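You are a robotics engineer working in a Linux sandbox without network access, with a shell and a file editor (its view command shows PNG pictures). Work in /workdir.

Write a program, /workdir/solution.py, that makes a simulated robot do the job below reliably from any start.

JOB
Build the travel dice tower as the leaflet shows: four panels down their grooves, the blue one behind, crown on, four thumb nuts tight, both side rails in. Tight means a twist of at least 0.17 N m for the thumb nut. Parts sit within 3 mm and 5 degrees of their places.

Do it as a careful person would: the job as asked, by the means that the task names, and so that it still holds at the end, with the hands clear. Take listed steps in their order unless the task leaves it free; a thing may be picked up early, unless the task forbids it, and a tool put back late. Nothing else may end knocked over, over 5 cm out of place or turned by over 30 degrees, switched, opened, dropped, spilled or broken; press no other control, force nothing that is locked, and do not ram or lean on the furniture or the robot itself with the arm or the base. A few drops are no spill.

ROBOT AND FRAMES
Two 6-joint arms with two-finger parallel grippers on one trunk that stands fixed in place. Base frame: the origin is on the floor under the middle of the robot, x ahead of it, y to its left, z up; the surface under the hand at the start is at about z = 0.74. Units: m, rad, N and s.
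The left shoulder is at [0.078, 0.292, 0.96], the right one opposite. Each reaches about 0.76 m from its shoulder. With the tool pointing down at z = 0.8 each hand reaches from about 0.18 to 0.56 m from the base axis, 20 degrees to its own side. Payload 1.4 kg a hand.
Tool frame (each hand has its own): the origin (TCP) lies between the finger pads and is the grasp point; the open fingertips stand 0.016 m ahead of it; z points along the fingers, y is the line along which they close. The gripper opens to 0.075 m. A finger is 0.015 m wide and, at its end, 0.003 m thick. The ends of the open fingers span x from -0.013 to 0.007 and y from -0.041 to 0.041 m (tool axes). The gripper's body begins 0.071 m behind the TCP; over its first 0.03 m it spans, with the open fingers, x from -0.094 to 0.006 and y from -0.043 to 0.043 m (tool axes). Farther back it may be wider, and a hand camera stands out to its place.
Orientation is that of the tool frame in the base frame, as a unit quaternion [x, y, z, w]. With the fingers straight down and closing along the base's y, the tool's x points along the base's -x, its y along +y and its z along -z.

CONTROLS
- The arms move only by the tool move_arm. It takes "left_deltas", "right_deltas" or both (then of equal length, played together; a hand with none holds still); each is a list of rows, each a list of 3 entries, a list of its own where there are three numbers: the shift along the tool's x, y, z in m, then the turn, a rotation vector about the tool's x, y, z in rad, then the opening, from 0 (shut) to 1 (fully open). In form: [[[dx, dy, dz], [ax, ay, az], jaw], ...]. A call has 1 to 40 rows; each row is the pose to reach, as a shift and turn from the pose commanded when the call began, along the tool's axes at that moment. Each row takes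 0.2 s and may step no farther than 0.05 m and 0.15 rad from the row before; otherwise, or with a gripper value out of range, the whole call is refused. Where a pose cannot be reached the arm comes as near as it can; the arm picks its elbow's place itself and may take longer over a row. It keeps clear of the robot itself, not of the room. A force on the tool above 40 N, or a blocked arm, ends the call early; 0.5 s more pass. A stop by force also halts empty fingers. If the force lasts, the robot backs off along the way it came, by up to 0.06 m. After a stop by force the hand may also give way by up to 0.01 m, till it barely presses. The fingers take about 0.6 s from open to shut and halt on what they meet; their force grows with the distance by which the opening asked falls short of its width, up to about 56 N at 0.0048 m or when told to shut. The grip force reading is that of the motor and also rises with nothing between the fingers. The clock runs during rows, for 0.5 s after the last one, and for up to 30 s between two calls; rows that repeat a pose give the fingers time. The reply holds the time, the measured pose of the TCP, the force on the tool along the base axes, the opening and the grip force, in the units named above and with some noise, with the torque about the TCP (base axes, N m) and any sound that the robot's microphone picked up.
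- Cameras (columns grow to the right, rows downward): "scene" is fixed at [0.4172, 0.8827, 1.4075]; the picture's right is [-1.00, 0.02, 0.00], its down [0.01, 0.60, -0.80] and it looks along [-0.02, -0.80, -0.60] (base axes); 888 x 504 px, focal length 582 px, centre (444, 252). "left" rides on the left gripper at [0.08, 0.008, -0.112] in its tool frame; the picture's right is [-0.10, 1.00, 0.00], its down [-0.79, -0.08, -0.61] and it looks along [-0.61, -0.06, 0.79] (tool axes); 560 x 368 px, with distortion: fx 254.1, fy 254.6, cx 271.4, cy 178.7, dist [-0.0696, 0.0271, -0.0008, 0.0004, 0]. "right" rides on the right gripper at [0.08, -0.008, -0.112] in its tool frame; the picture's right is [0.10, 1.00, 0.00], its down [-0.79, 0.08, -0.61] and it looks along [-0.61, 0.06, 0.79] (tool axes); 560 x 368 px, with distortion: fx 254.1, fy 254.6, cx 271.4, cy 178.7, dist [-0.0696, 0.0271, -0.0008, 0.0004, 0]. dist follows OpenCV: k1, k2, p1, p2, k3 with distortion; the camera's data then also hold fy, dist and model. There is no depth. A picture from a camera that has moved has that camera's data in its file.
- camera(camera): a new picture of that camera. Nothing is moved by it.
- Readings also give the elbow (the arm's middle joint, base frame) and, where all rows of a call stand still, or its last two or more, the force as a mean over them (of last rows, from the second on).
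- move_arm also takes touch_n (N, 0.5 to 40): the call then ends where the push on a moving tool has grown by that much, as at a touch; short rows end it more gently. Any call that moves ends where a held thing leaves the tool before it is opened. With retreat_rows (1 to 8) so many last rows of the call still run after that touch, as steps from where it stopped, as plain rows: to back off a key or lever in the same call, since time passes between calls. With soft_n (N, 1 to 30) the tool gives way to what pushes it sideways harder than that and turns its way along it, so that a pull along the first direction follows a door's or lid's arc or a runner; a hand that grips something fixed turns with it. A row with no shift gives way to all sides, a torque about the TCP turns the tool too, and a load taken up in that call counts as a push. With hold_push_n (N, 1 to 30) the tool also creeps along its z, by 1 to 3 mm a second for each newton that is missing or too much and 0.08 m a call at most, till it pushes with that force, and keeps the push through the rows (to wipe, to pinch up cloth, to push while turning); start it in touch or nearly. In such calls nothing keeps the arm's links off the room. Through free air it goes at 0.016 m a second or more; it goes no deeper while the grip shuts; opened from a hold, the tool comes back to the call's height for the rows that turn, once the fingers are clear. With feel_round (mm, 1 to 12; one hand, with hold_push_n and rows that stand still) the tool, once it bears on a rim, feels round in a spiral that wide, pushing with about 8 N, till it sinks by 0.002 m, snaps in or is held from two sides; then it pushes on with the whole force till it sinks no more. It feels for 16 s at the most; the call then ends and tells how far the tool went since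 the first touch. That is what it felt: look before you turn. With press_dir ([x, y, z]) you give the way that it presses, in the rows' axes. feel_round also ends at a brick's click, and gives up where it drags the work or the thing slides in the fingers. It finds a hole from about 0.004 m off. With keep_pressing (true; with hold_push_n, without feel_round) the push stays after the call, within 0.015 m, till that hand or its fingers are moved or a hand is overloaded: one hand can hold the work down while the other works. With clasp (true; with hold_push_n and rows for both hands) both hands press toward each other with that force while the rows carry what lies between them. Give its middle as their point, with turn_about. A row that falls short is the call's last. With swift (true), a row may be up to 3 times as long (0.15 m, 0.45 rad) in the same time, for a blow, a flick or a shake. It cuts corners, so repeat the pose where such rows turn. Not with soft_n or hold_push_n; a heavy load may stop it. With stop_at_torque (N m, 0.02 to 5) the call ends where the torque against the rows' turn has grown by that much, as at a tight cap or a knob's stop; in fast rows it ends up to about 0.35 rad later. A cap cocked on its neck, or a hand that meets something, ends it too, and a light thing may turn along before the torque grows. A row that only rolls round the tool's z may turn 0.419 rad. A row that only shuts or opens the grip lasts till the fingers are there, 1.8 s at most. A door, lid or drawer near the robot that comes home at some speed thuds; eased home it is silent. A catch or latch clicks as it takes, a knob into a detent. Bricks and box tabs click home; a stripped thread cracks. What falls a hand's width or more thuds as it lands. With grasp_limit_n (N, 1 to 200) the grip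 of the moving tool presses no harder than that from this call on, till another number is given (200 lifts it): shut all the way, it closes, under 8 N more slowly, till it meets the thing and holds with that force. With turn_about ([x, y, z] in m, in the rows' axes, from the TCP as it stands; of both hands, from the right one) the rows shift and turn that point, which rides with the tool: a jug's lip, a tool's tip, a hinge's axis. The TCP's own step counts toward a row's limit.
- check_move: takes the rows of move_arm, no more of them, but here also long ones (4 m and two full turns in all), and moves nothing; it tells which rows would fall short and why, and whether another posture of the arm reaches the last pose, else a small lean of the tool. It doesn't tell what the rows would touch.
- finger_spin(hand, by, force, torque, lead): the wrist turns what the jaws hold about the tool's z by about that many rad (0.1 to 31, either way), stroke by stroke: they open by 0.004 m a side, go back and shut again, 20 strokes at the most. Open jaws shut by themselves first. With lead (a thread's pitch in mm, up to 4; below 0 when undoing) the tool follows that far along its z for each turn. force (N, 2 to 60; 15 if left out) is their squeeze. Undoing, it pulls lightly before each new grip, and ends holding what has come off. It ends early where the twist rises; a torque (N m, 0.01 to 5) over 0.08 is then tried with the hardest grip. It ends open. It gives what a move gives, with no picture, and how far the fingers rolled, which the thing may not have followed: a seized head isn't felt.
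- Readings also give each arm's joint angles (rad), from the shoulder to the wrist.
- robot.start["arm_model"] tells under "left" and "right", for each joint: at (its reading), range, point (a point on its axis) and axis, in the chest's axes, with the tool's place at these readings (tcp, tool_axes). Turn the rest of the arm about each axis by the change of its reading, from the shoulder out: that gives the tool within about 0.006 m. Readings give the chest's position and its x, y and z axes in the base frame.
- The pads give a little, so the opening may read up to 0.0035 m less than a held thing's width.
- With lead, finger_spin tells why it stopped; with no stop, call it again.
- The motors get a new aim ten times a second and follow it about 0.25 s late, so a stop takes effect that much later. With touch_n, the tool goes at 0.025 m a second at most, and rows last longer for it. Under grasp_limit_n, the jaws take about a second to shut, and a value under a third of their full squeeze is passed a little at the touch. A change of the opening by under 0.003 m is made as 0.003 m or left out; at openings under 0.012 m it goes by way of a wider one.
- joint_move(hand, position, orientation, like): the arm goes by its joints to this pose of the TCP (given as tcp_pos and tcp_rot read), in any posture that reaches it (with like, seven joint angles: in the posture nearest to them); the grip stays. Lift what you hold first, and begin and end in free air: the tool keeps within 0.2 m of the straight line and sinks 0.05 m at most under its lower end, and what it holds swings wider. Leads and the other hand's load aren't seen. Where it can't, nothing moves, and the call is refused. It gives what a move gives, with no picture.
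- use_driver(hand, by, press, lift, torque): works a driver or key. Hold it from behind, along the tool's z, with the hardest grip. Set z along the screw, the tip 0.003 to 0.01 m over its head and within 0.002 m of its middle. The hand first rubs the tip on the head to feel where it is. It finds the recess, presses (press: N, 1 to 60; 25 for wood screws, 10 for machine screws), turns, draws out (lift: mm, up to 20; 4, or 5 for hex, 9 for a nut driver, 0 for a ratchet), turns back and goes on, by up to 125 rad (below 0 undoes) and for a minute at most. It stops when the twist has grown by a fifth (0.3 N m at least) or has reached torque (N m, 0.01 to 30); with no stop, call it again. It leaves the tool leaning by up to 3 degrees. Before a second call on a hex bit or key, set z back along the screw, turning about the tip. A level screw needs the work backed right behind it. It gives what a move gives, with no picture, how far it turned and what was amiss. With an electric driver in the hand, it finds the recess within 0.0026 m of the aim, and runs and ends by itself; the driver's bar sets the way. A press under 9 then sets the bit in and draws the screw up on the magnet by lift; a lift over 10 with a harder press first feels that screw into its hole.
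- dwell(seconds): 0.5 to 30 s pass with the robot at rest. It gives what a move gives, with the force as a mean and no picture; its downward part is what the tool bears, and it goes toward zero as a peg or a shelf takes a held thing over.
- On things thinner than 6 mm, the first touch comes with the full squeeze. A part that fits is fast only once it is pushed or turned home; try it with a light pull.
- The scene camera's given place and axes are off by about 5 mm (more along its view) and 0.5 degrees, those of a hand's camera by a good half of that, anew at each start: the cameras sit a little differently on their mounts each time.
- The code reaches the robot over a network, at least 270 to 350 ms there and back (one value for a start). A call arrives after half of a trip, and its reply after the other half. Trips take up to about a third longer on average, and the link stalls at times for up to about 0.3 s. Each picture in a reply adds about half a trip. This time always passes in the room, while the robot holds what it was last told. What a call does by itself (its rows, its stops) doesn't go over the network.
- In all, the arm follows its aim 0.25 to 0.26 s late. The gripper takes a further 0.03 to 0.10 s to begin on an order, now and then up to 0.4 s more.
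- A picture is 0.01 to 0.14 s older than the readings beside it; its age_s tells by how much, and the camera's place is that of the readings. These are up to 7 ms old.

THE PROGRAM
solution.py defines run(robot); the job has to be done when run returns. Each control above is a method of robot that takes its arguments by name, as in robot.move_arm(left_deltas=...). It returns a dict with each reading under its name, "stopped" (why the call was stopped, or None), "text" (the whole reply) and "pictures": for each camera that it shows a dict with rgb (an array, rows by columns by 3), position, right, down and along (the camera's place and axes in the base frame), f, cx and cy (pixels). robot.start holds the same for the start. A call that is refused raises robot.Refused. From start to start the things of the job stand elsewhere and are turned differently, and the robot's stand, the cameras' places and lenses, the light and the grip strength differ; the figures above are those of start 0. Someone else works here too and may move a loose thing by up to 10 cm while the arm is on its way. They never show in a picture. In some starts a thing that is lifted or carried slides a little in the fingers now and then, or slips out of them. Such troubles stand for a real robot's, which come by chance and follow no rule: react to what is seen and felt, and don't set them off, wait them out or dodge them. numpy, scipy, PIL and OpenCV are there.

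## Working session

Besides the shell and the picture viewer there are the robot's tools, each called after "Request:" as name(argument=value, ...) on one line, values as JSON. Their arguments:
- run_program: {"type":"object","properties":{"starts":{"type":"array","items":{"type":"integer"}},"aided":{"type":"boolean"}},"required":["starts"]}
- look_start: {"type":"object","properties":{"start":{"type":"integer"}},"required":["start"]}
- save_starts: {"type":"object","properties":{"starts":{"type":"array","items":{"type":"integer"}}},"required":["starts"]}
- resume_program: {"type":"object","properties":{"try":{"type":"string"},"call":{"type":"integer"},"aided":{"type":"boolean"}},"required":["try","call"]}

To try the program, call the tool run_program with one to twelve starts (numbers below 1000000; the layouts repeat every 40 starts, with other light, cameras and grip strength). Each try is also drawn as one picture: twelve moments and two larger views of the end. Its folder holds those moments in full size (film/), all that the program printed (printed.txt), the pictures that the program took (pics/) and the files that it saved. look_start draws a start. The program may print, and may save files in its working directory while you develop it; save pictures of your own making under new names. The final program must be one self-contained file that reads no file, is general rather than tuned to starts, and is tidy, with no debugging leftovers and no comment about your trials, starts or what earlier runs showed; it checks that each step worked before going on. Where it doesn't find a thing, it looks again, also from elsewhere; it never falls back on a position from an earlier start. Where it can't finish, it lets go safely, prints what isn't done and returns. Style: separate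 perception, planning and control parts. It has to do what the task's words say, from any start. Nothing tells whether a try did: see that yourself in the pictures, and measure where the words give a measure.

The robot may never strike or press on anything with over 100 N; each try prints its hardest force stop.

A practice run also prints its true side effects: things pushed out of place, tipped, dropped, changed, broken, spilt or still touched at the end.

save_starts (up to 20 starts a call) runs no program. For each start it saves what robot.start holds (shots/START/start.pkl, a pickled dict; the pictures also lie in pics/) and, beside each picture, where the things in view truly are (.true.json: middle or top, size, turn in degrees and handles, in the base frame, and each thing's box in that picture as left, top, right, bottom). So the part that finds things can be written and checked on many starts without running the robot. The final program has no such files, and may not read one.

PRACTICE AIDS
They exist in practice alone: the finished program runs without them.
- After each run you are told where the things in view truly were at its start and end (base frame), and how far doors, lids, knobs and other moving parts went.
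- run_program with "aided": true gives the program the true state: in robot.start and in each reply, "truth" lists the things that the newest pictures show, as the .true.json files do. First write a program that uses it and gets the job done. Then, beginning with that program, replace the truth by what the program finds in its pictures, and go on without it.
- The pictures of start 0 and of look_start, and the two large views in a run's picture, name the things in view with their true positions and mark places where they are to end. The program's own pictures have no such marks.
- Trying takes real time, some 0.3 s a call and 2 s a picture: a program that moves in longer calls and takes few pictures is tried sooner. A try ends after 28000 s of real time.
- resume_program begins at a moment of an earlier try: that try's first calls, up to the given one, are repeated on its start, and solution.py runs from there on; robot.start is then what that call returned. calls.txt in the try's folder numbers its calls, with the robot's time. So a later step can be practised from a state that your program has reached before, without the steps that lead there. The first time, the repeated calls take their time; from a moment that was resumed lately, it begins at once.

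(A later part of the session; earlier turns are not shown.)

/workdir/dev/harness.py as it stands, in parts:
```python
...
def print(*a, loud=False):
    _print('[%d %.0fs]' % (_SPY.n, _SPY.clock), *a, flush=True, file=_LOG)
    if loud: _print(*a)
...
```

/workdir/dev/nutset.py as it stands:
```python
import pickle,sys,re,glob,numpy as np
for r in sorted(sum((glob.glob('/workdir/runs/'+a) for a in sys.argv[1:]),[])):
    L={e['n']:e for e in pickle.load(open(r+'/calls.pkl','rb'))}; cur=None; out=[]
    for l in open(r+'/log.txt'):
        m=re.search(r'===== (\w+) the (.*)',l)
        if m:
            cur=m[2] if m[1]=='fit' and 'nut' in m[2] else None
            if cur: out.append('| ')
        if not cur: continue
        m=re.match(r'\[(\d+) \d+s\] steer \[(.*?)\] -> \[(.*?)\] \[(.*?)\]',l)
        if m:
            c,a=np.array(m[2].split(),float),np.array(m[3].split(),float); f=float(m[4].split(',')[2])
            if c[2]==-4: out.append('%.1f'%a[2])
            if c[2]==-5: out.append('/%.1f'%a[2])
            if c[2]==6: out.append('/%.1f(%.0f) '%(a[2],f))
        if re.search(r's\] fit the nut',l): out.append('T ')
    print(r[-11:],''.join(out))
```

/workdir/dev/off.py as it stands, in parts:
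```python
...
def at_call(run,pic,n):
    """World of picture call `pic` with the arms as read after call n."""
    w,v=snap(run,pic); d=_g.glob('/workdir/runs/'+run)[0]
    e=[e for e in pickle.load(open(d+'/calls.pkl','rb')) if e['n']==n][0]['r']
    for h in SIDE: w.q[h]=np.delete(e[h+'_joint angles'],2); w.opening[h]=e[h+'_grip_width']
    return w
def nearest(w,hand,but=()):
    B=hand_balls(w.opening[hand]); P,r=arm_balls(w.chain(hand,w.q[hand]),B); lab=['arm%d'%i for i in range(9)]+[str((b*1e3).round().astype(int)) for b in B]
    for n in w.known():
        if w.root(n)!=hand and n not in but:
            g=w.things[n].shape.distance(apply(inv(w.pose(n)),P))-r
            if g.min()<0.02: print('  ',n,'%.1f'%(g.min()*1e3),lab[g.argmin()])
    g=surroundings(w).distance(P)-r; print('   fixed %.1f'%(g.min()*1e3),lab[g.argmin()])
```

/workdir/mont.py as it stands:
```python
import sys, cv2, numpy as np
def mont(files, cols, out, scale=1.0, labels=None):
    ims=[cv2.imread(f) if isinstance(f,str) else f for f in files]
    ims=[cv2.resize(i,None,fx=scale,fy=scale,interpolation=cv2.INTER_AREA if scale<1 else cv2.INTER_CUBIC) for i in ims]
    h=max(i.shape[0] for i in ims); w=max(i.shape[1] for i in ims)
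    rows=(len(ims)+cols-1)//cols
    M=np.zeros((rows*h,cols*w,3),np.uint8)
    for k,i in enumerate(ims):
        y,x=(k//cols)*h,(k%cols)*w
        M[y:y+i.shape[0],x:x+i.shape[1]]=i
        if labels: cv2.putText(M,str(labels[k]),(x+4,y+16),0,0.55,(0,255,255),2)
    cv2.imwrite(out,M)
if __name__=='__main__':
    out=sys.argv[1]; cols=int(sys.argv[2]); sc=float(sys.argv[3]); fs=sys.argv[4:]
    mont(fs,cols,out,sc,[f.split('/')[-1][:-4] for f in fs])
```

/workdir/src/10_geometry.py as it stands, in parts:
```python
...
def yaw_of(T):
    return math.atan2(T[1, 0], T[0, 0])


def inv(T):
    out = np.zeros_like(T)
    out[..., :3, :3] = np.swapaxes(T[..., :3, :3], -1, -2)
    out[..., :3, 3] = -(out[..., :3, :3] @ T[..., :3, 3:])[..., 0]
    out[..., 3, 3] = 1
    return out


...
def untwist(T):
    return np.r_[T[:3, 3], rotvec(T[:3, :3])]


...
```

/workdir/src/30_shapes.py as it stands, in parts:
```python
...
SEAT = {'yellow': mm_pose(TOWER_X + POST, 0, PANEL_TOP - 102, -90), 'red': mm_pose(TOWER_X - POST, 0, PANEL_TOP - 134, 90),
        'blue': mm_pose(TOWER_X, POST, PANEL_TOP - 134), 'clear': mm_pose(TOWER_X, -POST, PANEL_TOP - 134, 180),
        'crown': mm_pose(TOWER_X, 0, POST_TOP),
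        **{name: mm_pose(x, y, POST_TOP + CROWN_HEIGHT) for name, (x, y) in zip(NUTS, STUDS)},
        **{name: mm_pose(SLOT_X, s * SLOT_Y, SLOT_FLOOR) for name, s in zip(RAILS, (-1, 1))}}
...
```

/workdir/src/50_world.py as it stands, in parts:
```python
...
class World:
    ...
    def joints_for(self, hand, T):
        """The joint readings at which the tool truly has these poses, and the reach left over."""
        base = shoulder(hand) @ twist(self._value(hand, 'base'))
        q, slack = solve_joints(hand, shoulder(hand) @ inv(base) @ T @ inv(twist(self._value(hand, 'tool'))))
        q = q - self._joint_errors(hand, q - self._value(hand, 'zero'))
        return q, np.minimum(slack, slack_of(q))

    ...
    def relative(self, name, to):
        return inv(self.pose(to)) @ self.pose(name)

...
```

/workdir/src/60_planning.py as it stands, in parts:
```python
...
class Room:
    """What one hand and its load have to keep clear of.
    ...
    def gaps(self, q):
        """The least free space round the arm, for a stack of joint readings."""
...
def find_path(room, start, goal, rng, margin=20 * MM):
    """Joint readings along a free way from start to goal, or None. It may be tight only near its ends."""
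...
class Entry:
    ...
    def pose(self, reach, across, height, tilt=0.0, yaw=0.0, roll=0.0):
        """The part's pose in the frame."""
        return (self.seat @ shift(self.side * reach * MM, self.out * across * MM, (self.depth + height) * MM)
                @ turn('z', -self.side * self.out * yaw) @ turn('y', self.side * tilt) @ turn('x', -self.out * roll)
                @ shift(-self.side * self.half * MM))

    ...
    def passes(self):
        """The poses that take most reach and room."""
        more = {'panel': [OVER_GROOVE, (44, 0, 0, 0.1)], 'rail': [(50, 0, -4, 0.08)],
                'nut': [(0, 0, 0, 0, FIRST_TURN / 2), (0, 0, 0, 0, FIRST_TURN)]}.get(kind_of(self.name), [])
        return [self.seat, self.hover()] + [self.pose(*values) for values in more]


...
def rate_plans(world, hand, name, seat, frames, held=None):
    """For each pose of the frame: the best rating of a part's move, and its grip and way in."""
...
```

```bash
cd /workdir && cat src/50_world.py
```

```text
def sd6(sideways, up, tilt, yaw):
    """Standard deviations of a pose: two in mm, two in degrees."""
    return np.array([sideways * MM, sideways * MM, up * MM] + [math.radians(a) for a in (tilt, tilt, yaw)])


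def sd_in_pads(slide, pitch):
    """The same for a thing between the pads: it slides (mm) and turns (degrees) along them."""
    return np.r_[slide * MM, 0.4 * MM, slide * MM, np.radians([0.6, pitch, 0.6])]


class Thing:
    """A part of the scene. T is its pose in its parent: another thing, a hand or (None) the room."""

    def __init__(self, shape, block, period, opaque):
        self.shape, self.block, self.period, self.opaque = shape, block, period, opaque
        self.merit = 0.35 if not opaque else 0.5 if period else 0.4
        self.parent = self.T = self.last_seen = self.taken_from = None


class World:
    """A Kalman filter over the poses of all things and over what the arms' readings get wrong."""

    PLAY = np.array([2.5, 2.0, 2.0, 2.5, 3.0, 4.0]) * 1e-3
    ARM_DOUBT = {'base': sd6(5, 5, 0.8, 0.2), 'zero': np.full(6, 0.03), 'play': PLAY, 'sag': np.array([1e-3, 4e-3]),
                 'tool': sd6(0.7, 0.7, 0.15, 0.15), 'mount': np.r_[2 * MM, 2 * MM, 4 * MM, np.full(3, 0.005)]}
    MODEL_DOUBT = np.diag(sd6(0.15, 0.15, 0.06, 0.06) ** 2)
    NUT_DEPTH_DOUBT = 0.025  # the share by which so small a thing's distance may be misjudged

    def __init__(self, start):
        self.rng = np.random.default_rng(0)
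        self.x, self.P, self.blocks, self.things = np.zeros(0), np.zeros((0, 0)), {}, {}
        self.q, self.mount, self.opening, self.latest = {}, {}, {}, {}
        self.table_edge, self.charted, self.whim = None, False, 0.0
        for hand in SIDE:
            for name, sd in self.ARM_DOUBT.items():
                self.blocks[hand, name] = self._grow(sd)
            self.x[self.blocks[hand, 'sag']] = 0.5e-3, 10e-3
            self.q[hand] = np.delete(start['arm_model'][hand]['at'], 2)
            self.mount[hand] = inv(links(hand, self.q[hand])[6]) @ View(hand, start['pictures'][hand]).read_pose
            self.opening[hand] = start[hand + '_grip_width']
        self.fingers = finger_shape()
        kinds = [('frame', frame_shape(), 360), ('stand', stand_shape(), 360), ('tray', tray_shape(), 180),
                 ('crown', crown_shape(), 90)]
        kinds += [(name, panel_shape(name), 360 if name in PANEL_RAMP else 180) for name in PANELS]
        kinds += [(name, nut_shape(), 0) for name in NUTS] + [(name, rail_shape(), 180) for name in RAILS]
        for name, shape, period in kinds:
            self.things[name] = Thing(shape, self._grow(np.ones(6)), math.radians(period), name != 'clear')
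        for name in PANELS:
            self.put(name, 'stand', IN_STAND[name], sd6(0.5, 0.2, 0.5, 0.3))

    def _grow(self, sd):
        n = len(self.x)
        self.x = np.r_[self.x, np.zeros(len(sd))]
        self.P = np.pad(self.P, (0, len(sd)))
        self.P[n:, n:] = np.diag(sd ** 2)
        return slice(n, len(self.x))

    # -- the arms

    def _value(self, hand, name):
        return self.x[self.blocks[hand, name]]

    def _joint_errors(self, hand, q):
        return (self._value(hand, 'zero') + self._value(hand, 'play')
                + gravity_torques(hand, q) * np.repeat(self._value(hand, 'sag'), 3))

    def chain(self, hand, q):
        """The true poses of the links and the tool at these joint readings."""
        chain = links(hand, q + self._joint_errors(hand, q), shoulder(hand) @ twist(self._value(hand, 'base')))
        return chain[:6] + [chain[6] @ twist(self._value(hand, 'tool'))]

    def joints_for(self, hand, T):
        """The joint readings at which the tool truly has these poses, and the reach left over."""
        base = shoulder(hand) @ twist(self._value(hand, 'base'))
        q, slack = solve_joints(hand, shoulder(hand) @ inv(base) @ T @ inv(twist(self._value(hand, 'tool'))))
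        q = q - self._joint_errors(hand, q - self._value(hand, 'zero'))
        return q, np.minimum(slack, slack_of(q))

    def _arm(self, hand):
        """The true tool pose, and its derivative by the state."""
        chain, torque = self.chain(hand, self.q[hand]), gravity_torques(hand, self.q[hand])
        sag = np.column_stack([torque * (np.arange(6) < 3), torque * (np.arange(6) >= 3)])
        axes = np.array(joint_axes(hand, chain))
        screws = np.hstack([np.cross([T[:3, 3] for T in chain[:6]], axes), axes]).T
        J = np.zeros((6, len(self.x)))
        for name, block in [('base', adjoint(shoulder(hand))), ('zero', screws), ('play', screws),
                            ('sag', screws @ sag), ('tool', adjoint(chain[6]))]:
            J[:, self.blocks[hand, name]] = block
        return chain[6], J

    def camera_in_tool(self, hand):
        return self.mount[hand] @ twist(self._value(hand, 'mount'))

    def note_joints(self, hand, q, detour=0.0):
        """New readings. The play in the joints is forgotten as the arm moves."""
        way = max(np.linalg.norm(q - self.q[hand]), detour)
        keep = math.exp(-way / 0.6 - 0.1 * min(way / 0.02, 1))
        block = self.blocks[hand, 'play']
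        self.x[block] *= keep
        self.P[block] *= keep
        self.P[:, block] *= keep
        self.P[block, block] += np.diag(self.PLAY ** 2) * (1 - keep ** 2)
        self.q[hand] = q

    # -- the things

    def locate(self, name):
        """The pose of a thing or tool in the room, and its derivative (a twist of the room) by the state."""
        if name is None:
            return np.eye(4), np.zeros((6, len(self.x)))
        if name in SIDE:
            return self._arm(name)
        thing = self.things[name]
        T, J = self.locate(thing.parent)
        T = T @ thing.T
        J[:, thing.block] = adjoint(T)
        return T, J

    def pose(self, name):
        return self.locate(name)[0]

    def relative(self, name, to):
        return inv(self.pose(to)) @ self.pose(name)

    def known(self):
        return [name for name in self.things if self.root(name) not in self.things]

    def root(self, name):
        """What a thing's pose hangs on: a hand, None (the room), or a thing whose place is not known."""
        while name in self.things and self.things[name].T is not None:
            name = self.things[name].parent
        return name

    def base(self, name):
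        """The thing that another stands on or in and moves with; else that one itself."""
        while self.things[name].parent in self.things:
            name = self.things[name].parent
        return name

    def put(self, name, parent, T, sd):
        """Starts a thing anew at a pose in its parent."""
        thing = self.things[name]
        thing.parent, thing.T = parent, T
        self.P[thing.block], self.P[:, thing.block] = 0, 0
        self.loosen(name, sd)

    def spread(self, name, sd):
        """The covariance for deviations in the parent's axes: about a thing's middle or, if it is held, the tool."""
        thing = self.things[name]
        about = adjoint(inv(thing.T) if thing.parent in SIDE else pose(thing.T[:3, :3].T, thing.shape.middle))
        return about @ np.diag(sd ** 2) @ about.T

    def loosen(self, name, sd):
        block = self.things[name].block
        self.P[block, block] += self.spread(name, sd)

    def forget(self, name, remember=True):
        thing = self.things[name]
        if remember and name in self.known():
            thing.last_seen = self.pose(name)
        thing.parent = thing.T = None

    def on(self, holder):
        return [name for name, thing in self.things.items() if thing.parent == holder]

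    def doubt(self, name, to, point):
        """The standard deviation (m) of where a point of one thing lies in another."""
        (T, J), (_, J_to) = self.locate(name), self.locate(to)
        J = (adjoint(inv(T @ pose(None, point))) @ (J - J_to))[:3]
        return math.sqrt(np.linalg.eigvalsh(J @ self.P @ J.T)[-1])

    # -- pictures

    def view(self, hand, picture):
        view = View(hand, picture)
        self.note_joints(hand, solve_joints(hand, view.read_pose @ inv(self.mount[hand]))[0])
        view.mask_gripper(inv(self.camera_in_tool(hand)), self.opening[hand])
        self.latest[hand] = view
        return view

    def camera(self, hand):
        T, J = self.locate(hand)
        T = T @ self.camera_in_tool(hand)
        J[:, self.blocks[hand, 'mount']] = adjoint(T)
        return T, J

    def expect(self, hand, name):
        """A thing's pose in a hand's camera, its derivative by the state and its covariance."""
        (camera, J_camera), (T, J) = self.camera(hand), self.locate(name)
        J = adjoint(inv(T)) @ (J - J_camera)
        return inv(camera) @ T, J, J @ self.P @ J.T + self.MODEL_DOUBT

    def screens(self, hand, but=(), frame=None):
        """All that can hide things from a hand's camera, as one solid."""
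        other, into = OTHER[hand], np.eye(4) if frame is None else inv(frame)
        boxes = gripper_boxes(self.opening[other], into @ self.pose(other))
        for name in self.known():
            if name not in but and self.things[name].opaque:
                boxes += self.things[name].shape.placed(into @ self.pose(name))
        return Solid(boxes)

    def in_sight(self, hand, P):
        """Whether these points show in a hand's latest picture."""
        camera = self.camera(hand)[0]
        return self.latest[hand].shows(apply(inv(camera), P)) & ~self.screens(hand).hides(camera[:3, 3], P)

    def fitter(self, view, name, shape=None):
        others = self.screens(view.hand, [name], self.camera(view.hand)[0])
        return Fit(view, shape or self.things[name].shape, others, self.rng)

    def sight(self, view, name, extra=None, tries=2):
        """Looks for a thing near where it is expected; `extra` is how far its base may have moved."""
        C, _, cov = self.expect(view.hand, name)
        if extra is not None:
            into = adjoint(self.relative(self.base(name), name))
            cov = cov + into @ self.spread(self.base(name), extra) @ into.T
        return self.fitter(view, name).best(C, cov, tries)

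    def _blind_spot(self, hand, name, C):
        """What edges tell badly: a nut's distance, and how a panel seen edge-on sits along the pads."""
        if name in PANELS and self.things[name].parent == hand:
            return self.spread(name, sd_in_pads(6, 6) * (1, 0, 1, 0, 1, 0))
        ray = np.r_[inv(C)[:3, 3], 0, 0, 0] * self.NUT_DEPTH_DOUBT * (name in NUTS)
        return np.outer(ray, ray)

    def _innovation(self, hand, name, sighting):
        C, J, _ = self.expect(hand, name)
        H = sighting.information
        scale = np.linalg.inv(np.eye(6) + H @ (self.MODEL_DOUBT + self._blind_spot(hand, name, C)))
        pull = scale @ (H @ untwist(inv(C) @ sighting.C) + sighting.gradient)
        return J, scale @ H, pull

    def surprise(self, hand, name, sighting):
        """How far a sighting lies from what was expected (chi square)."""
        J, H, pull = self._innovation(hand, name, sighting)
        gain = np.linalg.solve(np.eye(6) + H @ J @ self.P @ J.T, pull)
        return float(gain @ np.linalg.lstsq(H, pull, rcond=1e-9)[0])

    def accept(self, hand, name, sighting):
        J, H, pull = self._innovation(hand, name, sighting)
        PJ = self.P @ J.T
        K = PJ @ np.linalg.inv(np.eye(6) + H @ J @ PJ)
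        self.x += K @ pull
        self.P -= K @ H @ PJ.T
        self.P = (self.P + self.P.T) / 2
        for name in self.known():
            thing = self.things[name]
            thing.T = thing.T @ twist(self.x[thing.block])
            self.x[thing.block] = 0

    def learn_mount(self, hand, picture):
        """Finds the camera's true place on the hand from the open fingers in its picture."""
        view = View(hand, picture)
        C, block = inv(self.camera_in_tool(hand)), self.blocks[hand, 'mount']
        J = np.zeros((6, len(self.x)))
        J[:, block] = -adjoint(inv(C))
        seen = Fit(view, self.fingers, Solid([]), self.rng).best(C, J @ self.P @ J.T + 4 * self.MODEL_DOUBT, tries=3)
        if seen is None or seen.matched < 0.7:
            return False
        H = 0.5 * seen.information
        PJ = self.P @ J.T
        K = PJ @ np.linalg.inv(np.eye(6) + H @ J @ PJ)
        self.x += K @ (H @ untwist(inv(C) @ seen.C) + 0.5 * seen.gradient)
        self.P -= K @ H @ PJ.T
        return True

    def recognise(self, view, name, wider=()):
        """Corrects a thing's pose from a view. True: seen. False: missing. None: it can't show."""
        thing = self.things[name]
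        if self.fitter(view, name).outline(self.expect(view.hand, name)[0])[4].sum() < (18 if name in NUTS else 25):
            return None
        for extra in (None, *wider):
            seen = self.sight(view, name, extra)
            if seen is None or seen.merit() < thing.merit + 0.08 * (extra is not None):
                continue
            if self.surprise(view.hand, name, seen) > 40:
                if not wider:
                    continue
                self.loosen(self.base(name), wider[0] if extra is None else extra)
            if self.surprise(view.hand, name, seen) < 60:
                self.accept(view.hand, name, seen)
                return True
        return False

    def solid(self, names):
        return Solid(b for name in self.known() if name in names for b in self.things[name].shape.placed(self.pose(name)))

    def ground(self, name, spots):
        """The height of what a thing would stand on at these spots."""
        levels = TABLE + np.array([0, TRAY_FLOOR, BASE_TOP, STAND_TOP, POST_TOP + CROWN_HEIGHT]) * MM
        under = spots[:, None] * (1, 1, 0) + np.outer(levels - MM, (0, 0, 1))
        bearers = () if name in BASES else BASES + ('crown',) * (name in NUTS)
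        return np.where(self.solid(bearers).distance(under) < 0, levels, TABLE).max(1)

    def scan(self, view, name, centre, reach, shape=None, keep=4, near_yaw=None, posture=0):
        """Sightings of a thing at rest in this posture, anywhere within reach of a point."""
        fit = self.fitter(view, name, shape)
        shape, period, lean = fit.shape, 2 * math.pi if posture == 1 else self.things[name].period, POSTURES[posture]
        camera, J_camera = self.camera(view.hand)
        step = np.clip(shape.radius / 8, 5 * MM, 14 * MM)
        offsets = np.arange(-reach, reach + 1e-9, step)
        spots = lattice(centre[0] + offsets, centre[1] + offsets, [TABLE])
        spots[:, 2] = self.ground(name, spots)
        body = np.vstack([shape.middle, (shape.corners + shape.middle) / 2])
        spots = spots[view.shows(apply(inv(camera), spots[:, None] + body)).mean(1) > 0.3]
        spots = spots[self.screens(view.hand, [name]).distance(spots + shape.middle) > 0.5 * shape.extent.min()]
        if not len(spots):
            return []
        places, scores = [], []
        for yaw in np.linspace(0, period, max(1, int(period * shape.radius / step / 1.3)), endpoint=False):
            if near_yaw is not None and abs(wrap(yaw - near_yaw, period)) > 1.2:
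                continue
            typical = inv(camera) @ flat(*spots.mean(0), yaw) @ lean
            scores.append(Fit(view, shape, Solid([]), self.rng).scores(
                typical, inv(camera) @ flat(*spots.T, yaw) @ lean, 2.5 if step < 9 * MM else 4, 70))
            places.append(np.column_stack([spots, np.full(len(spots), yaw)]))
        places, scores, found = np.vstack(places), np.concatenate(scores), []
        for _ in range(keep):
            place = places[scores.argmax()]
            scores[(np.linalg.norm(places[:, :2] - place[:2], axis=1) < max(3 * step, 0.025))
                   & (np.abs(wrap(places[:, 3] - place[3], period or 1)) < 0.35)] = -1
            T = flat(*place)
            J = (adjoint(inv(T)) @ J_camera) * np.array([0, 0, 1, 1, 1, 0])[:, None]
            cov = J @ self.P @ J.T + np.diag(sd6(0.7 * step / MM, 0.5, 0.2, math.degrees(0.7 * step / shape.radius)) ** 2)
            cov = adjoint(inv(lean)) @ cov @ adjoint(inv(lean)).T
            seen = fit.best(inv(camera) @ T @ lean, cov)
            if seen and seen.merit() > 0.3:
                found.append(max(seen, fit.best(seen.C, 0.2 * cov) or seen, key=Sighting.merit))
        return sorted(found, key=Sighting.merit, reverse=True)

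    def at_rest(self, hand, name, sighting):
        """The pose of rest in the room that a sighting tells."""
        T = self.camera(hand)[0] @ sighting.C
        L = level(T)
        return flat(L[0, 3], L[1, 3], self.ground(name, L[None, :3, 3])[0], yaw_of(L)) @ POSTURES[posture_of(T)]

    def adopt(self, hand, name, sighting):
        """Takes a sighting of a thing at rest as its first."""
        self.put(name, None, self.at_rest(hand, name, sighting), sd6(30, 0.3, 0.1, 10))
        self.accept(hand, name, sighting)

    def spot_fittings(self, view, names, centre, reach, leads):
        """Searches a view for the missing ones of these like parts.

        Two views have to agree on each; `leads` holds the poses that only one has shown so far.
        """
        missing, thing, fresh = [name for name in names if name not in self.known()], self.things[names[0]], []
        may_have_fallen = names == NUTS and any(self.things[name].last_seen is not None for name in missing)
        found = [seen for posture in range(3 if may_have_fallen else 1) if missing
                 for seen in self.scan(view, missing[0], centre, reach, keep=4 + 2 * len(names), posture=posture)]
        for seen in sorted(found, key=Sighting.merit, reverse=True):
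            T = level(self.at_rest(view.hand, names[0], seen))
            foot = apply(T, thing.shape.points * (0.8, 0.8, 0) + (0, 0, 4 * MM))
            if (not missing or seen.merit() < (0.42 if names == NUTS else 0.56) or seen.colour < 0.6
                    or (self.solid(self.things).distance(foot) < 0.5 * MM).mean() > 0.05):
                continue
            if any(apart(T, L)[0] < 6 * MM and abs(wrap(yaw_of(T) - yaw_of(L), thing.period or 0.1)) < 0.1 for L in leads):
                self.adopt(view.hand, missing.pop(0), seen)
            else:
                fresh.append(T)
        taken = self.solid(self.things)
        leads[:] = [L for L in fresh + leads if taken.distance(apply(L, thing.shape.middle)) > 3 * MM]

    def find_table_edge(self, view, front, y):
        """Follows the wood from the things' front toward the robot, as far as it shows."""
        into, edge = inv(self.camera(view.hand)[0]), front
        for x in np.arange(front, 0.15, -3 * MM):
            P = lattice([x], y + np.linspace(-0.15, 0.15, 30), [TABLE + MM])
            P = apply(into, P[self.in_sight(view.hand, P)])
            if len(P) >= 6 and view.sample(view.colour('wood'), view.project(P)).mean() > 0.5:
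                edge = x
            elif edge - x > 0.015:
                break
        self.table_edge = min(edge, self.table_edge or edge)
```

```bash
cd /workdir && ls runs | tail -20; python dev/nutset.py '027*' 2>&1 | head -80; cat dev/x_drop.py; cat dev/lg.py
```

```text
024_start44
024_start73
024_start75
024_start82
025_start115
025_start51
025_start66
025_start79
026_start45
026_start47
026_start49
026_start55
026_start59
026_start68
026_start70
026_start71
027_start13
027_start47
027_start68
027_start70
027_start13 | T T T T -1.3/-1.4/0.5(-5) | T T -1.0/-1.1/-0.4(-3) | T T -1.8/-2.0/0.2(-4) | T T T -4.7/-5.6/5.5(-2) -0.6/-1.7/7.6(0) -0.9/-0.8/5.5(-1) -1.2/-2.0/6.4(-0) -1.5/-1.5/7.9(-0) -0.8/-1.4/5.2(-2) -0.3/-0.9/8.6(-2) -0.4/-0.4/8.1(-1) -0.2/0.5/6.3(-0) -1.5/-2.5/8.7(-0) -2.9/-3.0/3.7(0) -1.5/-1.3/8.1(-1) -0.2/-0.1/6.1(-0) -0.9/-2.0/5.4(-1) -2.6/-2.4/5.1(-2) -2.7/-3.0/6.1(-0) T -1.3/-1.5/0.4(-5) 
027_start47 | T T -0.3/-3.7/0.2(-5) -4.4/-4.5/2.8(-1) -0.7/-0.5/5.7(-0) -0.8/-3.7/0.1(-5) -4.3/-4.4/0.9(-6) -0.6/-2.1/4.9(-1) -0.5/-0.7/5.1(-1) -0.8/-0.7/5.1(-1) -0.7/-0.8/5.2(-1) -0.7/-3.8/0.2(-6) -0.8/-4.4/3.8(-1) -4.6/-4.4/3.7(-0) -1.0/-4.3/3.1(-2) -0.6/-1.0/3.3(-1) -0.7/-0.8/6.0(-1) -4.4/-4.6/3.8(-1) T -2.2/-2.7/-0.6(-5) | T T T -0.4/-0.4/3.4(-1) -3.2/-3.5/-0.7(-5) -1.4/-2.7/3.9(-6) -0.9/-2.4/2.5(-7) -2.4/-2.6/2.7(-6) -2.1/-2.2/2.1(-8) -2.1/-2.6/2.9(-7) -2.0/-2.7/2.7(-8) -1.9/-2.3/4.5(-6) -2.0/-2.5/3.3(-6) -1.4/-2.2/3.2(-6) -1.5/-2.2/2.3(-7) -0.7/-2.0/3.5(-6) -1.7/-2.1/3.0(-6) -1.0/-2.0/3.2(-6) -0.3/-1.5/3.5(-7) T T T -3.4/-4.2/-0.5(-6) -5.3/-5.7/2.0(-1) -5.5/-5.6/2.2(-0) -5.4/-5.6/2.2(-1) -5.7/-5.6/2.2(-1) -5.3/-5.5/3.0(-1) -4.9/-5.5/4.2(-1) -4.5/-5.5/3.2(-1) -4.8/-5.4/4.1(-2) -1.5/-1.6/4.7(0) -5.3/-5.3/2.9(-2) -4.5/-5.1/4.2(-1) -5.2/-5.2/3.2(-1) -1.4/-1.6/3.7(-1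) -4.9/-5.1/3.3(-1) -5.2/-5.6/3.2(-1) T 
027_start68 | T T T T T T T 
027_start70 | T -2.0/-1.6/-1.0(-2) | T T T T T T T 

# ---- dev: skip panels and tightening; flip one nut, drop the others in transit
import re as _re
_src = open('/workdir/src/60_planning.py').read()
_src = _src[_src.index('def choose_tumble'):_src.index('def rate_turning')].replace('def choose_tumble', 'def _anti').replace('np.minimum((inv(takes) @ T)', 'np.minimum(-(inv(takes) @ T)')
exec(_src)
_steps = Builder.steps
Builder.steps = lambda b: [s for s in _steps(b) if s[1] not in PANELS and not s[0].startswith('tighten')]
_done = set(); _rng = np.random.default_rng(int(_re.search(r'start(\d+)', _os.getcwd())[1]))
_fit = Builder.fit_part
def _fit2(b, name):
    if name == 'nut 1' and name not in _done:
        _done.add(name); w, a = b.world, b.arms
        for k in range(2):
            hand, grip, T = _anti(w, name)
            b.take(hand, name, grip); a.slide(hand, shift(0, 0, 0.035) @ a.target(hand), step=6 * MM)
            a.go(hand, w.joints_for(hand, shift(0, 0, 0.03) @ T)[0]); a.settle(hand, T, within=1.5 * MM)
            w.put(name, None, w.pose(name), sd6(3, 3, 1, 1)); b.let_go(hand); b.study_nut(name)
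            print('FLIPPED', posture_of(w.pose(name)), [x['tilt'] for x in _SPY.truth or [] if 'nut' in x['name']], loud=True)
        w.forget(name); raise Trouble('flipped on purpose')
    _fit(b, name)
Builder.fit_part = _fit2
_send = Arms._send
def _send2(a, hand, aims, jaws, detour=0.0, **o):
    name = _SPY.b.holding(hand)
    if name in NUTS and name not in _done and len(aims) > 11 and detour > 0.5:
        _done.add(name); k = int(_rng.integers(4, min(len(aims) - 3, 12)))
        _send(a, hand, aims[:k + 2], list(jaws[:k - 1]) + [0.03] * 3, detour, **o)
        a.grip(hand, 0)
        print('DROPPED', name, a.world.pose(hand)[:3, 3], [(x['centre'], x['tilt']) for x in _SPY.truth or [] if 'nut' in x['name'] and x['tilt'] > 20], loud=True)
        raise Trouble('dropped on purpose')
    _send(a, hand, aims, jaws, detour, **o)
Arms._send = _send2
# lg.py RUNGLOB from to [all]: compact log with the truth of loose/odd nuts
import sys,re,glob,pickle
r=glob.glob('/workdir/runs/'+sys.argv[1])[0]; L={e['n']:e for e in pickle.load(open(r+'/calls.pkl','rb'))}
for l in open(r+'/log.txt'):
    m=re.match(r'\[(\d+) \d+s\] *(.*)',l)
    if not m or not int(sys.argv[2])<=int(m[1])<=int(sys.argv[3]): continue
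    t=m[2]
    if 'all' not in sys.argv and re.match(r'see . (crown|frame|tray|stand)|#.*stops so far[^,]*, the hardest at \d+ N.\]$',t): continue
    if 'noscan' in sys.argv and t.startswith('scan'): continue
    t=re.sub(r' \d\.\ds$','',t); t=re.sub(r'(\d\.\d\d)\d+',r'\1',t); t=re.sub(r' +',' ',t)
    if t.startswith(('postures','gripped nut')) or ': ' in t:
        t+='  TRUE '+' '.join('%s/%d'%(x['centre'],x['tilt']) for k in (int(m[1]),) for x in L[k]['r'].get('truth') or [] if 'nut' in x['name'] and (x['tilt']>5))
    print(m[1],t[:190])
```

```bash
cd /workdir && python dev/nutset.py '02[3456]*' 2>&1 | cut -c1-420; cat dev/nutset.py; diff bak/src_026/80_job.py src/80_job.py | grep -n -A3 -B3 "pulled"
```

```text
023_start42 
023_start43 | /-1.7/-1.8/-0.9(-5) | /-2.2/-1.7/-0.6(-5) | /-1.6/-2.3/-1.5(-4) | /-1.8/-1.8/-0.4(-4) 
023_start57 | /-1.5/-1.6/-1.3(-4) | /-2.2/-2.5/-1.5(-7) | /-2.1/-2.3/-1.6(-2) | /-2.1/-2.0/-1.0(-2) 
023_start65 | /0.1/0.5/-2.3/-2.6/-2.1(-5) | /-2.2/-1.6/-0.8(-5) | T /-2.0/-2.1/-1.7(-6) | /-1.9/-1.7/-1.7(-5) 
024_start44 | /-2.0/-2.4/-1.8(-5) | /-1.9/-1.9/-0.4(-3) | /-2.0/-2.2/-1.6(-5) | T /-2.0/-1.8/-1.1(-4) 
024_start73 | /-1.7/-2.0/-1.2(-4) | /-1.8/-1.7/-0.6(-3) | /-2.2/-2.3/-1.6(-5) | /-1.6/-1.4/-0.3(-5) 
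024_start75 | /-2.7/-2.6/-1.5(-6) | /-2.6/-2.8/-1.9(-4) | /-2.3/-2.4/-0.5(-6) | T /-2.8/-3.1/-2.0(-6) 
024_start82 | /-1.9/-2.1/-1.3(-5) | /-2.5/-3.8/-2.7(-5) | T /-1.6/-1.5/5.0(-2) /-1.3/-1.6/6.9(-1) /-1.2/-0.5/4.7(-1) T /-0.1/-0.9/7.7(-0) /-0.4/-3.7/-1.8(-4) | T /-2.2/-2.7/-1.6(-6) 
25_start115 | 0.1/-2.8/-2.5(-5) | -2.2/-3.1/-1.9(-5) | -2.0/-2.1/-1.5(-5) | T -2.3/-2.5/-1.1(-6) 
025_start51 | -2.8/-2.9/-2.5(-4) | -3.2/-2.7/-2.5(-5) | -2.2/-2.7/-1.1(-6) | T -2.3/-2.5/-1.6(-4) 
025_start66 | -2.3/-2.2/-1.8(-4) | -1.9/-1.9/-1.0(-6) | -1.5/-1.6/-1.3(-6) | -1.7/-1.4/-1.3(-5) 
025_start79 | -2.0/-1.6/-1.1(-3) | -2.5/-2.1/-1.9(-5) | T -1.7/-1.9/-1.3(-6) | -2.4/-2.3/-1.7(-3) 
026_start45 | -3.2/-2.8/-2.5(-4) | 0.7/0.5/5.8(0) -2.2/-2.5/-2.1(-5) | -2.5/-3.1/-2.5(-6) | -2.5/-2.8/-2.1(-6) 
026_start47 | T 0.7/1.6/6.9(-1) -1.4/-1.6/-1.3(-5) | 1.1/1.8/8.9(-1) 1.0/1.5/4.4(-1) T | -2.4/-2.2/-1.6(-5) | T T T T T 2.2/2.4/7.0(-3) 2.4/2.5/6.4(-0) 2.3/2.8/5.7(-0) 2.4/2.7/6.6(-3) 2.0/2.2/5.9(-0) 2.4/2.3/5.2(-1) 2.8/2.5/8.1(-0) 2.7/2.4/4.7(-0) 
026_start49 | -1.0/-1.3/-0.5(-3) | T T 0.6/-2.9/-1.4(-7) | -1.8/-1.9/-1.3(-4) | -1.2/-1.3/-0.3(-3) 
026_start55 | -2.5/-2.7/-2.0(-5) | -2.4/-2.9/-2.1(-6) | -1.4/-1.2/-1.1(-5) | -1.9/-2.2/-1.0(-5) 
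026_start59 | -1.4/-1.5/-0.6(-5) | -1.9/-2.2/-0.7(-5) | -1.5/-1.2/-0.8(-2) | -1.5/-2.0/-1.3(-5) 
026_start68 | 1.9/1.5/9.5(-0) -1.3/-1.5/-0.9(-6) | -1.8/-1.8/-0.9(-5) | 1.3/1.1/6.3(-0) -1.7/-2.2/-1.6(-6) | -2.2/-3.1/-2.2(-5) 
026_start70 | -2.0/-1.2/-0.6(-3) | 1.1/1.2/5.3(-1) 1.1/1.3/3.7(-0) T | -2.2/-1.4/-1.2(-5) | -1.6T 
026_start71 | -2.3/-2.1/-1.7(-5) | -2.3/-2.5/-1.0(-4) | 0.4/-3.1/-2.1(-4) | -1.2/-1.5/-0.4(-5) 
import pickle,sys,re,glob,numpy as np
for r in sorted(sum((glob.glob('/workdir/runs/'+a) for a in sys.argv[1:]),[])):
    L={e['n']:e for e in pickle.load(open(r+'/calls.pkl','rb'))}; cur=None; out=[]
    for l in open(r+'/log.txt'):
        m=re.search(r'===== (\w+) the (.*)',l)
        if m:
            cur=m[2] if m[1]=='fit' and 'nut' in m[2] else None
            if cur: out.append('| ')
        if not cur: continue
        m=re.match(r'\[(\d+) \d+s\] steer \[(.*?)\] -> \[(.*?)\] \[(.*?)\]',l)
        if m:
            c,a=np.array(m[2].split(),float),np.array(m[3].split(),float); f=float(m[4].split(',')[2])
            if c[2]==-4: out.append('%.1f'%a[2])
            if c[2]==-5: out.append('/%.1f'%a[2])
            if c[2]==6: out.append('/%.1f(%.0f) '%(a[2],f))
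        if re.search(r's\] fit the nut',l): out.append('T ')
    print(r[-11:],''.join(out))
103-449c462,463
104-<                 if self.steer(hand, way, *[(x, y, height, 0, FIRST_TURN) for height in (0, 6, 6)])[2] < pressed + 2.5:
105----
106:>                 pulled = self.steer(hand, way, *[(x, y, height, 0, FIRST_TURN) for height in (0, 6, 6, 6)])[2]
107:>                 if pulled < min(pressed + 2.2, 2):
108-456a471,472
109->         if world.things[name].parent != 'frame':
110->             self.fit_part(name)
```

```bash
cd /workdir && python dev/lg.py '027_start47' 195 262 noscan | cut -c1-170 | head -90
```

```text
200 see r nut 1 True (0.75 n72 c1.0 s2) moved 0.1 0.0
205 postures [2.27 1.30 1.92 ]  TRUE 
208 see l nut 1 True (0.61 n63 c1.0 s0) moved 0.0 0.0
212 gripped nut 1 0.02 [ 0.00 -0.00 0.00 -0.00 0.00 -0.00 ]  TRUE 
214 see l nut 1 True (0.68 n47 c1.0 s3) moved 1.9 0.4
217 see l nut 1 True (0.74 n48 c1.0 s1) moved 0.5 0.2
218 see r nut 1 True (0.50 n38 c1.0 s1) moved 0.7 0.2
218 watch [-1.47 -0.33 10.96 0.00 0.00 -0.00] doubt 0.71
221 see l nut 1 True (0.71 n47 c1.0 s1) moved 0.1 0.2
222 see r nut 1 True (0.60 n38 c1.0 s0) moved 0.0 0.1
222 watch [-0.82 0.74 3.72 -0. 0.00 0.00] doubt 0.58
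224 steer [ 1.44 -0.41 -4. ] -> [ 0.02 0.31 -0.34 -0.00 -0.00 0.00] [-2.7, 0.6, 4.3]
225 steer [ 0. 0. -5. 0. 1.2] -> [-0.84 -2.08 -3.67 -0.00 1.19 0.00] [-2.5, 0.7, 1.0]
226 TRUE MOVE tower frame [ 0.29 0.05 0.82 -0.09 0. ] -> [ 0.29 0.06 0.82 -0.09 0.00]
226 steer [0. 0. 6. 0. 1.2] -> [-2.46 0.62 0.21 0.00 1.19 0.00] [-2.3, 1.6, -4.9]
227 see l nut 1 True (0.50 n47 c1.0 s2) moved 0.2 0.1
228 watch [-0.91 0.02 -1.18 0.00 1.19 0.01 ] doubt 0.63
229 TRUE MOVE tower frame [ 0.29 0.06 0.82 -0.09 0.00] -> [ 0.29 0.06 0.82 -0.09 0. ]
232 steer [ 1.44 -0.41 -4. ] -> [ 0.16 -0.76 -4.38 0.00 -0.00 -0. ] [-0.3, 0.2, 0.3]
233 steer [ 0. 0. -5. 0. 1.2] -> [-4.83 -2.23 -4.51 0.00 1.19 0.02] [-1.3, -1.0, 2.4]
234 steer [0. 0. 6. 0. 1.2] -> [-1.18 -1.47 2.78 0.00 1.19 0.00] [-1.2, -0.5, -1.2]
235 see l nut 1 True (0.51 n47 c1.0 s1) moved 0.1 0.1
236 see r nut 1 True (0.48 n32 c1.0 s0) moved 0.2 0.0
236 watch [ 6.20 -8.73 2.59 0.00 1.22 0.01 ] doubt 0.44
239 steer [ 3.24 -0.41 -4. ] -> [ 2.43 0.80 -0.66 -0.00 -0.00 0.00] [-2.8, 1.1, 4.3]
240 steer [ 1.8 0. -5. 0. 1.2] -> [ 1.01 -3.25 -0.45 -0.02 1.19 0.00 ] [-1.4, -0.8, 4.0]
241 steer [1.8 0. 6. 0. 1.2] -> [ 1.33 -1.81 5.73 -0.01 1.19 0.00] [-0.8, 0.2, -0.2]
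244 steer [-0.01 0.63 -4. ] -> [-1.40 1.92 -0.80 -0.00 -0.00 -0.00 ] [-2.5, 1.4, 2.8]
245 steer [-1.45 1.05 -5. 0. 1.2 ] -> [-1.51 -1.67 -3.72 -0.01 1.19 0.00] [-0.5, -0.4, 0.8]
246 TRUE MOVE tower frame [ 0.29 0.06 0.82 -0.09 0. ] -> [ 0.29 0.07 0.82 -0.09 0.00]
246 steer [-1.45 1.05 6. 0. 1.2 ] -> [-3.55 1.25 0.09 0.00 1.19 0.00] [-0.5, 0.1, -5.0]
247 TRUE MOVE tower frame [ 0.29 0.07 0.82 -0.09 0.00] -> [ 0.28 0.07 0.82 -0.08 0. ]
249 steer [ 1.99 -2.13 -4. ] -> [ 1.49 -1.60 -4.30 -0.00 -0.00 0.00] [-0.8, -0.4, -0.2]
250 steer [ 0.55 -1.71 -5. 0. 1.2 ] -> [-3.90 -5.63 -4.44 -0.00 1.19 0.02] [-3.3, -1.0, -2.9]
251 steer [ 0.55 -1.71 6. 0. 1.2 ] -> [ 0.26 -5.15 0.89 -0.00 1.20 0.00] [-1.0, 0.2, -5.6]
254 steer [ 1.99 1.29 -4. ] -> [ 1.12 2.29 -0.58 -0.00 -0.00 0.00] [-1.8, 1.6, 2.5]
255 steer [ 0.55 1.71 -5. 0. 1.2 ] -> [-1.23 -3.00 -2.07 -0.02 1.19 0.01] [-1.6, -0.7, 0.7]
256 steer [0.55 1.71 6. 0. 1.2 ] -> [ 0.07 0.02 4.86 -0.00 1.19 0.00] [-1.6, 0.5, -0.8]
259 steer [-0.01 -1.47 -4. ] -> [-0.78 -1.28 -0.50 -0.00 -0.00 0.00] [-1.6, 1.3, 2.8]
260 steer [-1.45 -1.05 -5. 0. 1.2 ] -> [-4.42 -4.45 -0.71 -0.01 1.19 0.01] [-0.8, 1.1, 5.5]
261 steer [-1.45 -1.05 6. 0. 1.2 ] -> [-1.91 -1.86 5.07 -0.00 1.19 0.00] [-0.5, 0.1, -0.9]
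262 see l nut 1 True (0.51 n47 c1.0 s0) moved 0.0 0.0
```

```bash
cd /workdir && grep -n "=====\|the nut\|the rail\|FLIP\|DROP" runs/027_start13/log.txt | cut -c1-200 | head -60
```

```text
1:[0 0s] ===== learn the cameras
2:[0 0s] ===== find the kit
32:[29 100s] ===== set the frame
48:[46 148s] ===== fit the crown
72:[72 204s] ===== fit the nut 1
89:[90 259s] FLIPPED 1 [90, 0, 0, 0]
107:[109 310s] FLIPPED 2 [180, 0, 0, 0]
108:[109 310s] fit the nut 1: flipped on purpose
137:[133 384s] fit the nut 1: the right arm stopped: stopped in row 1 (right hand): the held thing left the tool; the commanded pose is now the measured one
197:[192 545s] fit the nut 1: the nut 1 is not where it was
220:[208 591s] fit the nut 1: the nut 1 is not where it was
290:[261 731s] ===== fit the nut 2
293:[263 742s] fit the nut 2: the nut 2 is not where it was
324:[292 841s] DROPPED nut 2 [ 0.545  -0.1942  0.7918] []
325:[292 841s] fit the nut 2: dropped on purpose
399:[348 986s] ===== fit the nut 3
405:[359 1016s] DROPPED nut 3 [ 0.3833 -0.0027  0.9443] [([0.568, 0.047, 0.747], 180)]
406:[359 1016s] fit the nut 3: dropped on purpose
550:[467 1364s] fit the nut 3: the nut 3 does not stand up
600:[512 1482s] ===== fit the nut 4
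606:[523 1511s] DROPPED nut 4 [0.4133 0.0283 0.9575] [([0.456, -0.061, 0.747], 180)]
607:[523 1511s] fit the nut 4: dropped on purpose
713:[620 1810s] fit the nut 4: the right arm stopped: stopped in row 6 (right hand): the held thing left the tool; the commanded pose is now the measured one
752:[650 1905s] fit the nut 4: the nut 4 is not where it was
881:[802 2331s] fit the nut 4: the nut 4 did not go in
990:[881 2560s] ===== fit the rail 1
995:[890 2583s] fit the rail 1: the right arm has no free way
998:[893 2594s] fit the rail 1: the right arm has no free way
1001:[896 2603s] fit the rail 1: the right arm has no free way
1010:[916 2643s] fit the rail 1: the right arm has no free way
1013:[919 2652s] fit the rail 1: the right arm has no free way
1022:[939 2691s] fit the rail 1: the right arm has no free way
1025:[942 2699s] fit the rail 1: the right arm has no free way
1026:[942 2699s] NOT DONE fit the rail 1
```

```bash
cd /workdir && python dev/lg.py '027_start13' 881 942 noscan all | cut -c1-200 | head -50; echo; python dev/lg.py '027_start13' 650 700 noscan | cut -c1-200 | head -40; cat dev/off.py
```

```text
881 see r crown True (0.92 n245 c1.0 s3) moved 0.3 0.0
881 see r frame True (0.77 n424 c1.0 s6) moved 0.2 0.0
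881 see r nut 4 True (0.72 n64 c1.0 s2) moved 0.6 0.0
881 seated [ 0.00 0.00 0.00 0.00 -0.00 -2.09] 5.76 0.00
881 ===== fit the rail 1
883 see r tray True (0.76 n432 c1.0 s2) moved 0.0 0.0
883 see r rail 1 True (0.60 n147 c0.9 s7) moved 0.3 0.2
887 gripped rail 1 0.00 [-0.00 0.00 0.00 -0.00 -0.00 0.00]
889 see r rail 1 True (0.57 n86 c0.4 s18) moved 2.9 1.9
890 fit the rail 1: the right arm has no free way  TRUE 
892 see l crown True (0.80 n332 c1.0 s4) moved 0.2 0.0
892 see l frame True (0.70 n733 c0.9 s8) moved 0.1 0.0
893 fit the rail 1: the right arm has no free way  TRUE 
895 see l crown True (0.70 n309 c1.0 s2) moved 0.1 0.0
895 see l frame True (0.63 n555 c0.8 s9) moved 0.1 0.0
896 fit the rail 1: the right arm has no free way  TRUE 
898 see l crown True (0.76 n324 c1.0 s3) moved 0.1 0.0
898 see l frame True (0.74 n758 c1.0 s9) moved 0.1 0.0
900 see r tray True (0.77 n378 c1.0 s1) moved 0.0 0.0
900 see r rail 1 True (0.58 n86 c0.6 s5) moved 0.4 0.3
908 see r tray True (0.82 n476 c1.0 s1) moved 0.0 0.0
908 see r rail 1 True (0.80 n108 c1.0 s7) moved 1.4 1.9
913 gripped rail 1 0.00 [ 0.00 -0.00 0.00 0.00 0.00 -0.00]
915 see r rail 1 True (0.66 n78 c0.6 s16) moved 2.5 1.7
916 fit the rail 1: the right arm has no free way  TRUE 
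918 see l crown True (0.76 n318 c1.0 s4) moved 0.1 0.0
918 see l frame True (0.69 n794 c1.0 s8) moved 0.1 0.0
919 fit the rail 1: the right arm has no free way  TRUE 
921 see l crown True (0.58 n386 c1.0 s1) moved 0.0 0.0
921 see l frame True (0.66 n676 c1.0 s4) moved 0.1 0.0
923 see r tray True (0.74 n377 c1.0 s0) moved 0.0 0.0
923 see r rail 1 True (0.67 n78 c0.6 s6) moved 0.7 0.4
931 see r tray True (0.79 n488 c1.0 s1) moved 0.0 0.0
931 see r rail 1 True (0.68 n99 c1.0 s4) moved 1.2 0.9
936 gripped rail 1 0.00 [-0.00 0. -0.00 -0.00 -0.00 -0.00]
938 see r rail 1 True (0.62 n64 c0.6 s23) moved 1.8 2.1
939 fit the rail 1: the right arm has no free way  TRUE 
941 see l crown True (0.84 n336 c1.0 s2) moved 0.1 0.0
941 see l frame True (0.67 n751 c0.9 s6) moved 0.1 0.0
942 fit the rail 1: the right arm has no free way  TRUE 
942 NOT DONE fit the rail 1

650 see r nut 4 False (0.29 n67 c0.9 s1) (0.36 n67 c0.9 s5) moved 0.0 0.0
650 fit the nut 4: the nut 4 is not where it was  TRUE [0.501, -0.279, 0.756]/41
657 see r nut 4 False (0.37 n68 c0.9 s0) (0.40 n65 c1.0 s2) moved 0.0 0.0
659 see r nut 4 False (0.39 n56 c1.0 s1) (0.38 n57 c1.0 s1) moved 0.0 0.0
661 see l nut 4 False (0.10 n70 c0.0 s8) moved 0.0 0.0
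663 see l nut 4 False (0.10 n56 c0.0 s22) moved 0.0 0.0
665 see r nut 4 False (0.13 n67 c0.0 s1) moved 0.0 0.0
667 see r nut 4 False (0.32 n69 c1.0 s53) moved 0.0 0.0
677 postures [1.39 1.38 1.37]  TRUE [0.501, -0.279, 0.756]/41
679 see r nut 4 True (0.40 n62 c0.9 s10) moved 3.0 0.0
684 gripped nut 4 0.02 [ 0.00 0.00 0.00 -0.00 0.00 -0.00]  TRUE [0.501, -0.28, 0.756]/40
686 see r nut 4 True (0.43 n53 c1.0 s0) moved 0.1 0.1
690 see r nut 4 False (0.38 n52 c1.0 s0) (0.40 n59 c0.9 s38) moved 0.0 0.0
691 see l nut 4 False (0.39 n38 c0.9 s0) moved 0.0 0.0
691 watch [ 2.94 -1.38 11.06 -0.00 0.00 0.00] doubt 1.50
693 see r nut 4 False (0.36 n53 c1.0 s0) (0.40 n57 c1.0 s24) moved 0.0 0.0
694 see l nut 4 True (0.44 n29 c1.0 s0) moved 0.3 0.1
694 watch [ 2.89 -1.19 10.78 0.00 0.00 0.00] doubt 0.69
697 see r nut 4 True (0.40 n53 c1.0 s1) moved 0.2 0.1
698 see l nut 4 True (0.46 n29 c1.0 s0) moved 0.2 0.1
698 watch [ 0.00 -0.73 5.50 -0.00 0.00 0.00] doubt 0.52
# offline helpers: exec this file
import glob as _g, sys, pickle, time, os
for _f in sorted(_g.glob('/workdir/src/*.py')): exec(compile(open(_f).read(),_f,'exec'))
sys.path[:0]=['/workdir','/workdir/dev']
from mont import mont
np.set_printoptions(precision=3,suppress=True,linewidth=190)
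def draw(view, items, sc=2, crop=None, gamma=0.7):
    im=(255*np.clip(view.rgb[:,:,::-1]*1.1,0,1)**gamma).astype(np.uint8)
    im[(cv2.dilate(view.free,np.ones((3,3),np.uint8))-view.free)>0]=(255,200,0)
    im=cv2.resize(im,None,fx=sc,fy=sc,interpolation=cv2.INTER_CUBIC)
    for uv,col in items:
        for u,v in (uv+0.5)*sc-0.5:
            if abs(u)<9999 and abs(v)<9999: cv2.circle(im,(int(round(u*16)),int(round(v*16))),11,col,-1,cv2.LINE_AA,4)
    if crop: im=im[crop[1]*sc:crop[3]*sc,crop[0]*sc:crop[2]*sc]
    return np.ascontiguousarray(im[::-1,::-1])
def marks(w,view,name,C=None,shape=None):
    f=w.fitter(view,name,shape); P,D,uv,n,sh=f.outline(w.expect(view.hand,name)[0] if C is None else C)
    if not len(P): return []
    off,wt=view.nearest_edges(uv,n,2); g=(abs(off)<0.7)&(wt>0)
    return [(uv[g],(0,255,0)),(uv[~g],(0,0,255))]
def overlay(w,view,names=None,**kw): return draw(view,[m for n in (names or w.known()) for m in marks(w,view,n)],**kw)
def start_of(s): return pickle.load(open(f'/workdir/shots/{s}/start.pkl','rb'))
def snap(run,n):
    """World and view as they were at picture call n of a run dir (glob)."""
    d=_g.glob('/workdir/runs/'+run)[0]; S=pickle.load(open(d+'/p%04d.pkl'%n,'rb')); w=World(start_of(0))
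    w.charted=True; w.x,w.P,w.q,w.opening,w.mount,w.table_edge=S['x'],S['P'],S['q'],S['opening'],S['mount'],S['edge']
    for k,(p,T) in S['things'].items(): w.things[k].parent,w.things[k].T=p,T
    pic=dict(S['e']['pic'],rgb=cv2.imread(d+'/p%04d.png'%n)[:,:,::-1])
    return w,w.view(S['e']['kw']['camera'],pic)
def at_call(run,pic,n):
    """World of picture call `pic` with the arms as read after call n."""
    w,v=snap(run,pic); d=_g.glob('/workdir/runs/'+run)[0]
    e=[e for e in pickle.load(open(d+'/calls.pkl','rb')) if e['n']==n][0]['r']
    for h in SIDE: w.q[h]=np.delete(e[h+'_joint angles'],2); w.opening[h]=e[h+'_grip_width']
    return w
def nearest(w,hand,but=()):
    B=hand_balls(w.opening[hand]); P,r=arm_balls(w.chain(hand,w.q[hand]),B); lab=['arm%d'%i for i in range(9)]+[str((b*1e3).round().astype(int)) for b in B]
    for n in w.known():
        if w.root(n)!=hand and n not in but:
            g=w.things[n].shape.distance(apply(inv(w.pose(n)),P))-r
            if g.min()<0.02: print('  ',n,'%.1f'%(g.min()*1e3),lab[g.argmin()])
    g=surroundings(w).distance(P)-r; print('   fixed %.1f'%(g.min()*1e3),lab[g.argmin()])
```

```bash
cd /workdir && cat > dev/t20.py <<'E'
exec(open('/workdir/dev/off.py').read())
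w=at_call('027_start13',889,890)
hand,name='right','rail 1'
print(w.pose('frame')[:3,3],np.degrees(yaw_of(w.pose('frame'))), w.table_edge)
held=inv(w.relative(name,hand)); print(untwist(held))
best,plans=rate_plans(w,hand,name,SEAT[name],w.pose('frame')[None],held); way=plans[0][1]; print(best,way.side,way.out)
tools=np.array([w.pose('frame')@T@inv(w.relative(name,hand)) for T in way.passes()])
q,sl=w.joints_for(hand,tools); print(q,sl)
room=Room(w,hand); print('gaps',room.gaps(q),'start',room.gaps(w.q[hand][None]),w.q[hand])
print(find_path(room,w.q[hand],q[1],w.rng))
nearest(w,hand)
w.q[hand]=q[1]; nearest(w,hand)
E
python dev/t20.py
```

```text
[0.349 0.035 0.74 ] -77.7808634312268 0.2644738980020973
[ 0.001  0.     0.03  -0.     2.539  0.   ]
[0.04] -1 -1
[[ 0.685  0.472  2.142  0.232  1.04  -0.884]
 [ 0.649  0.353  2.141  0.317  0.953 -0.894]
 [ 0.638  0.447  2.186  0.191  0.958 -0.909]] [0.137 0.137 0.13 ]
gaps [-0.001 -0.    -0.002] start [0.029] [-0.127  0.618  1.758  0.899  0.979 -1.625]
[[-0.127  0.618  1.758  0.899  0.979 -1.625]
 [-0.127  0.516  1.658  1.101  0.979 -1.625]
 [ 0.649  0.353  2.141  0.317  0.953 -0.894]]
   fixed 50.9 [ 1 -7 13  3]
   fixed 53.9 arm0
```

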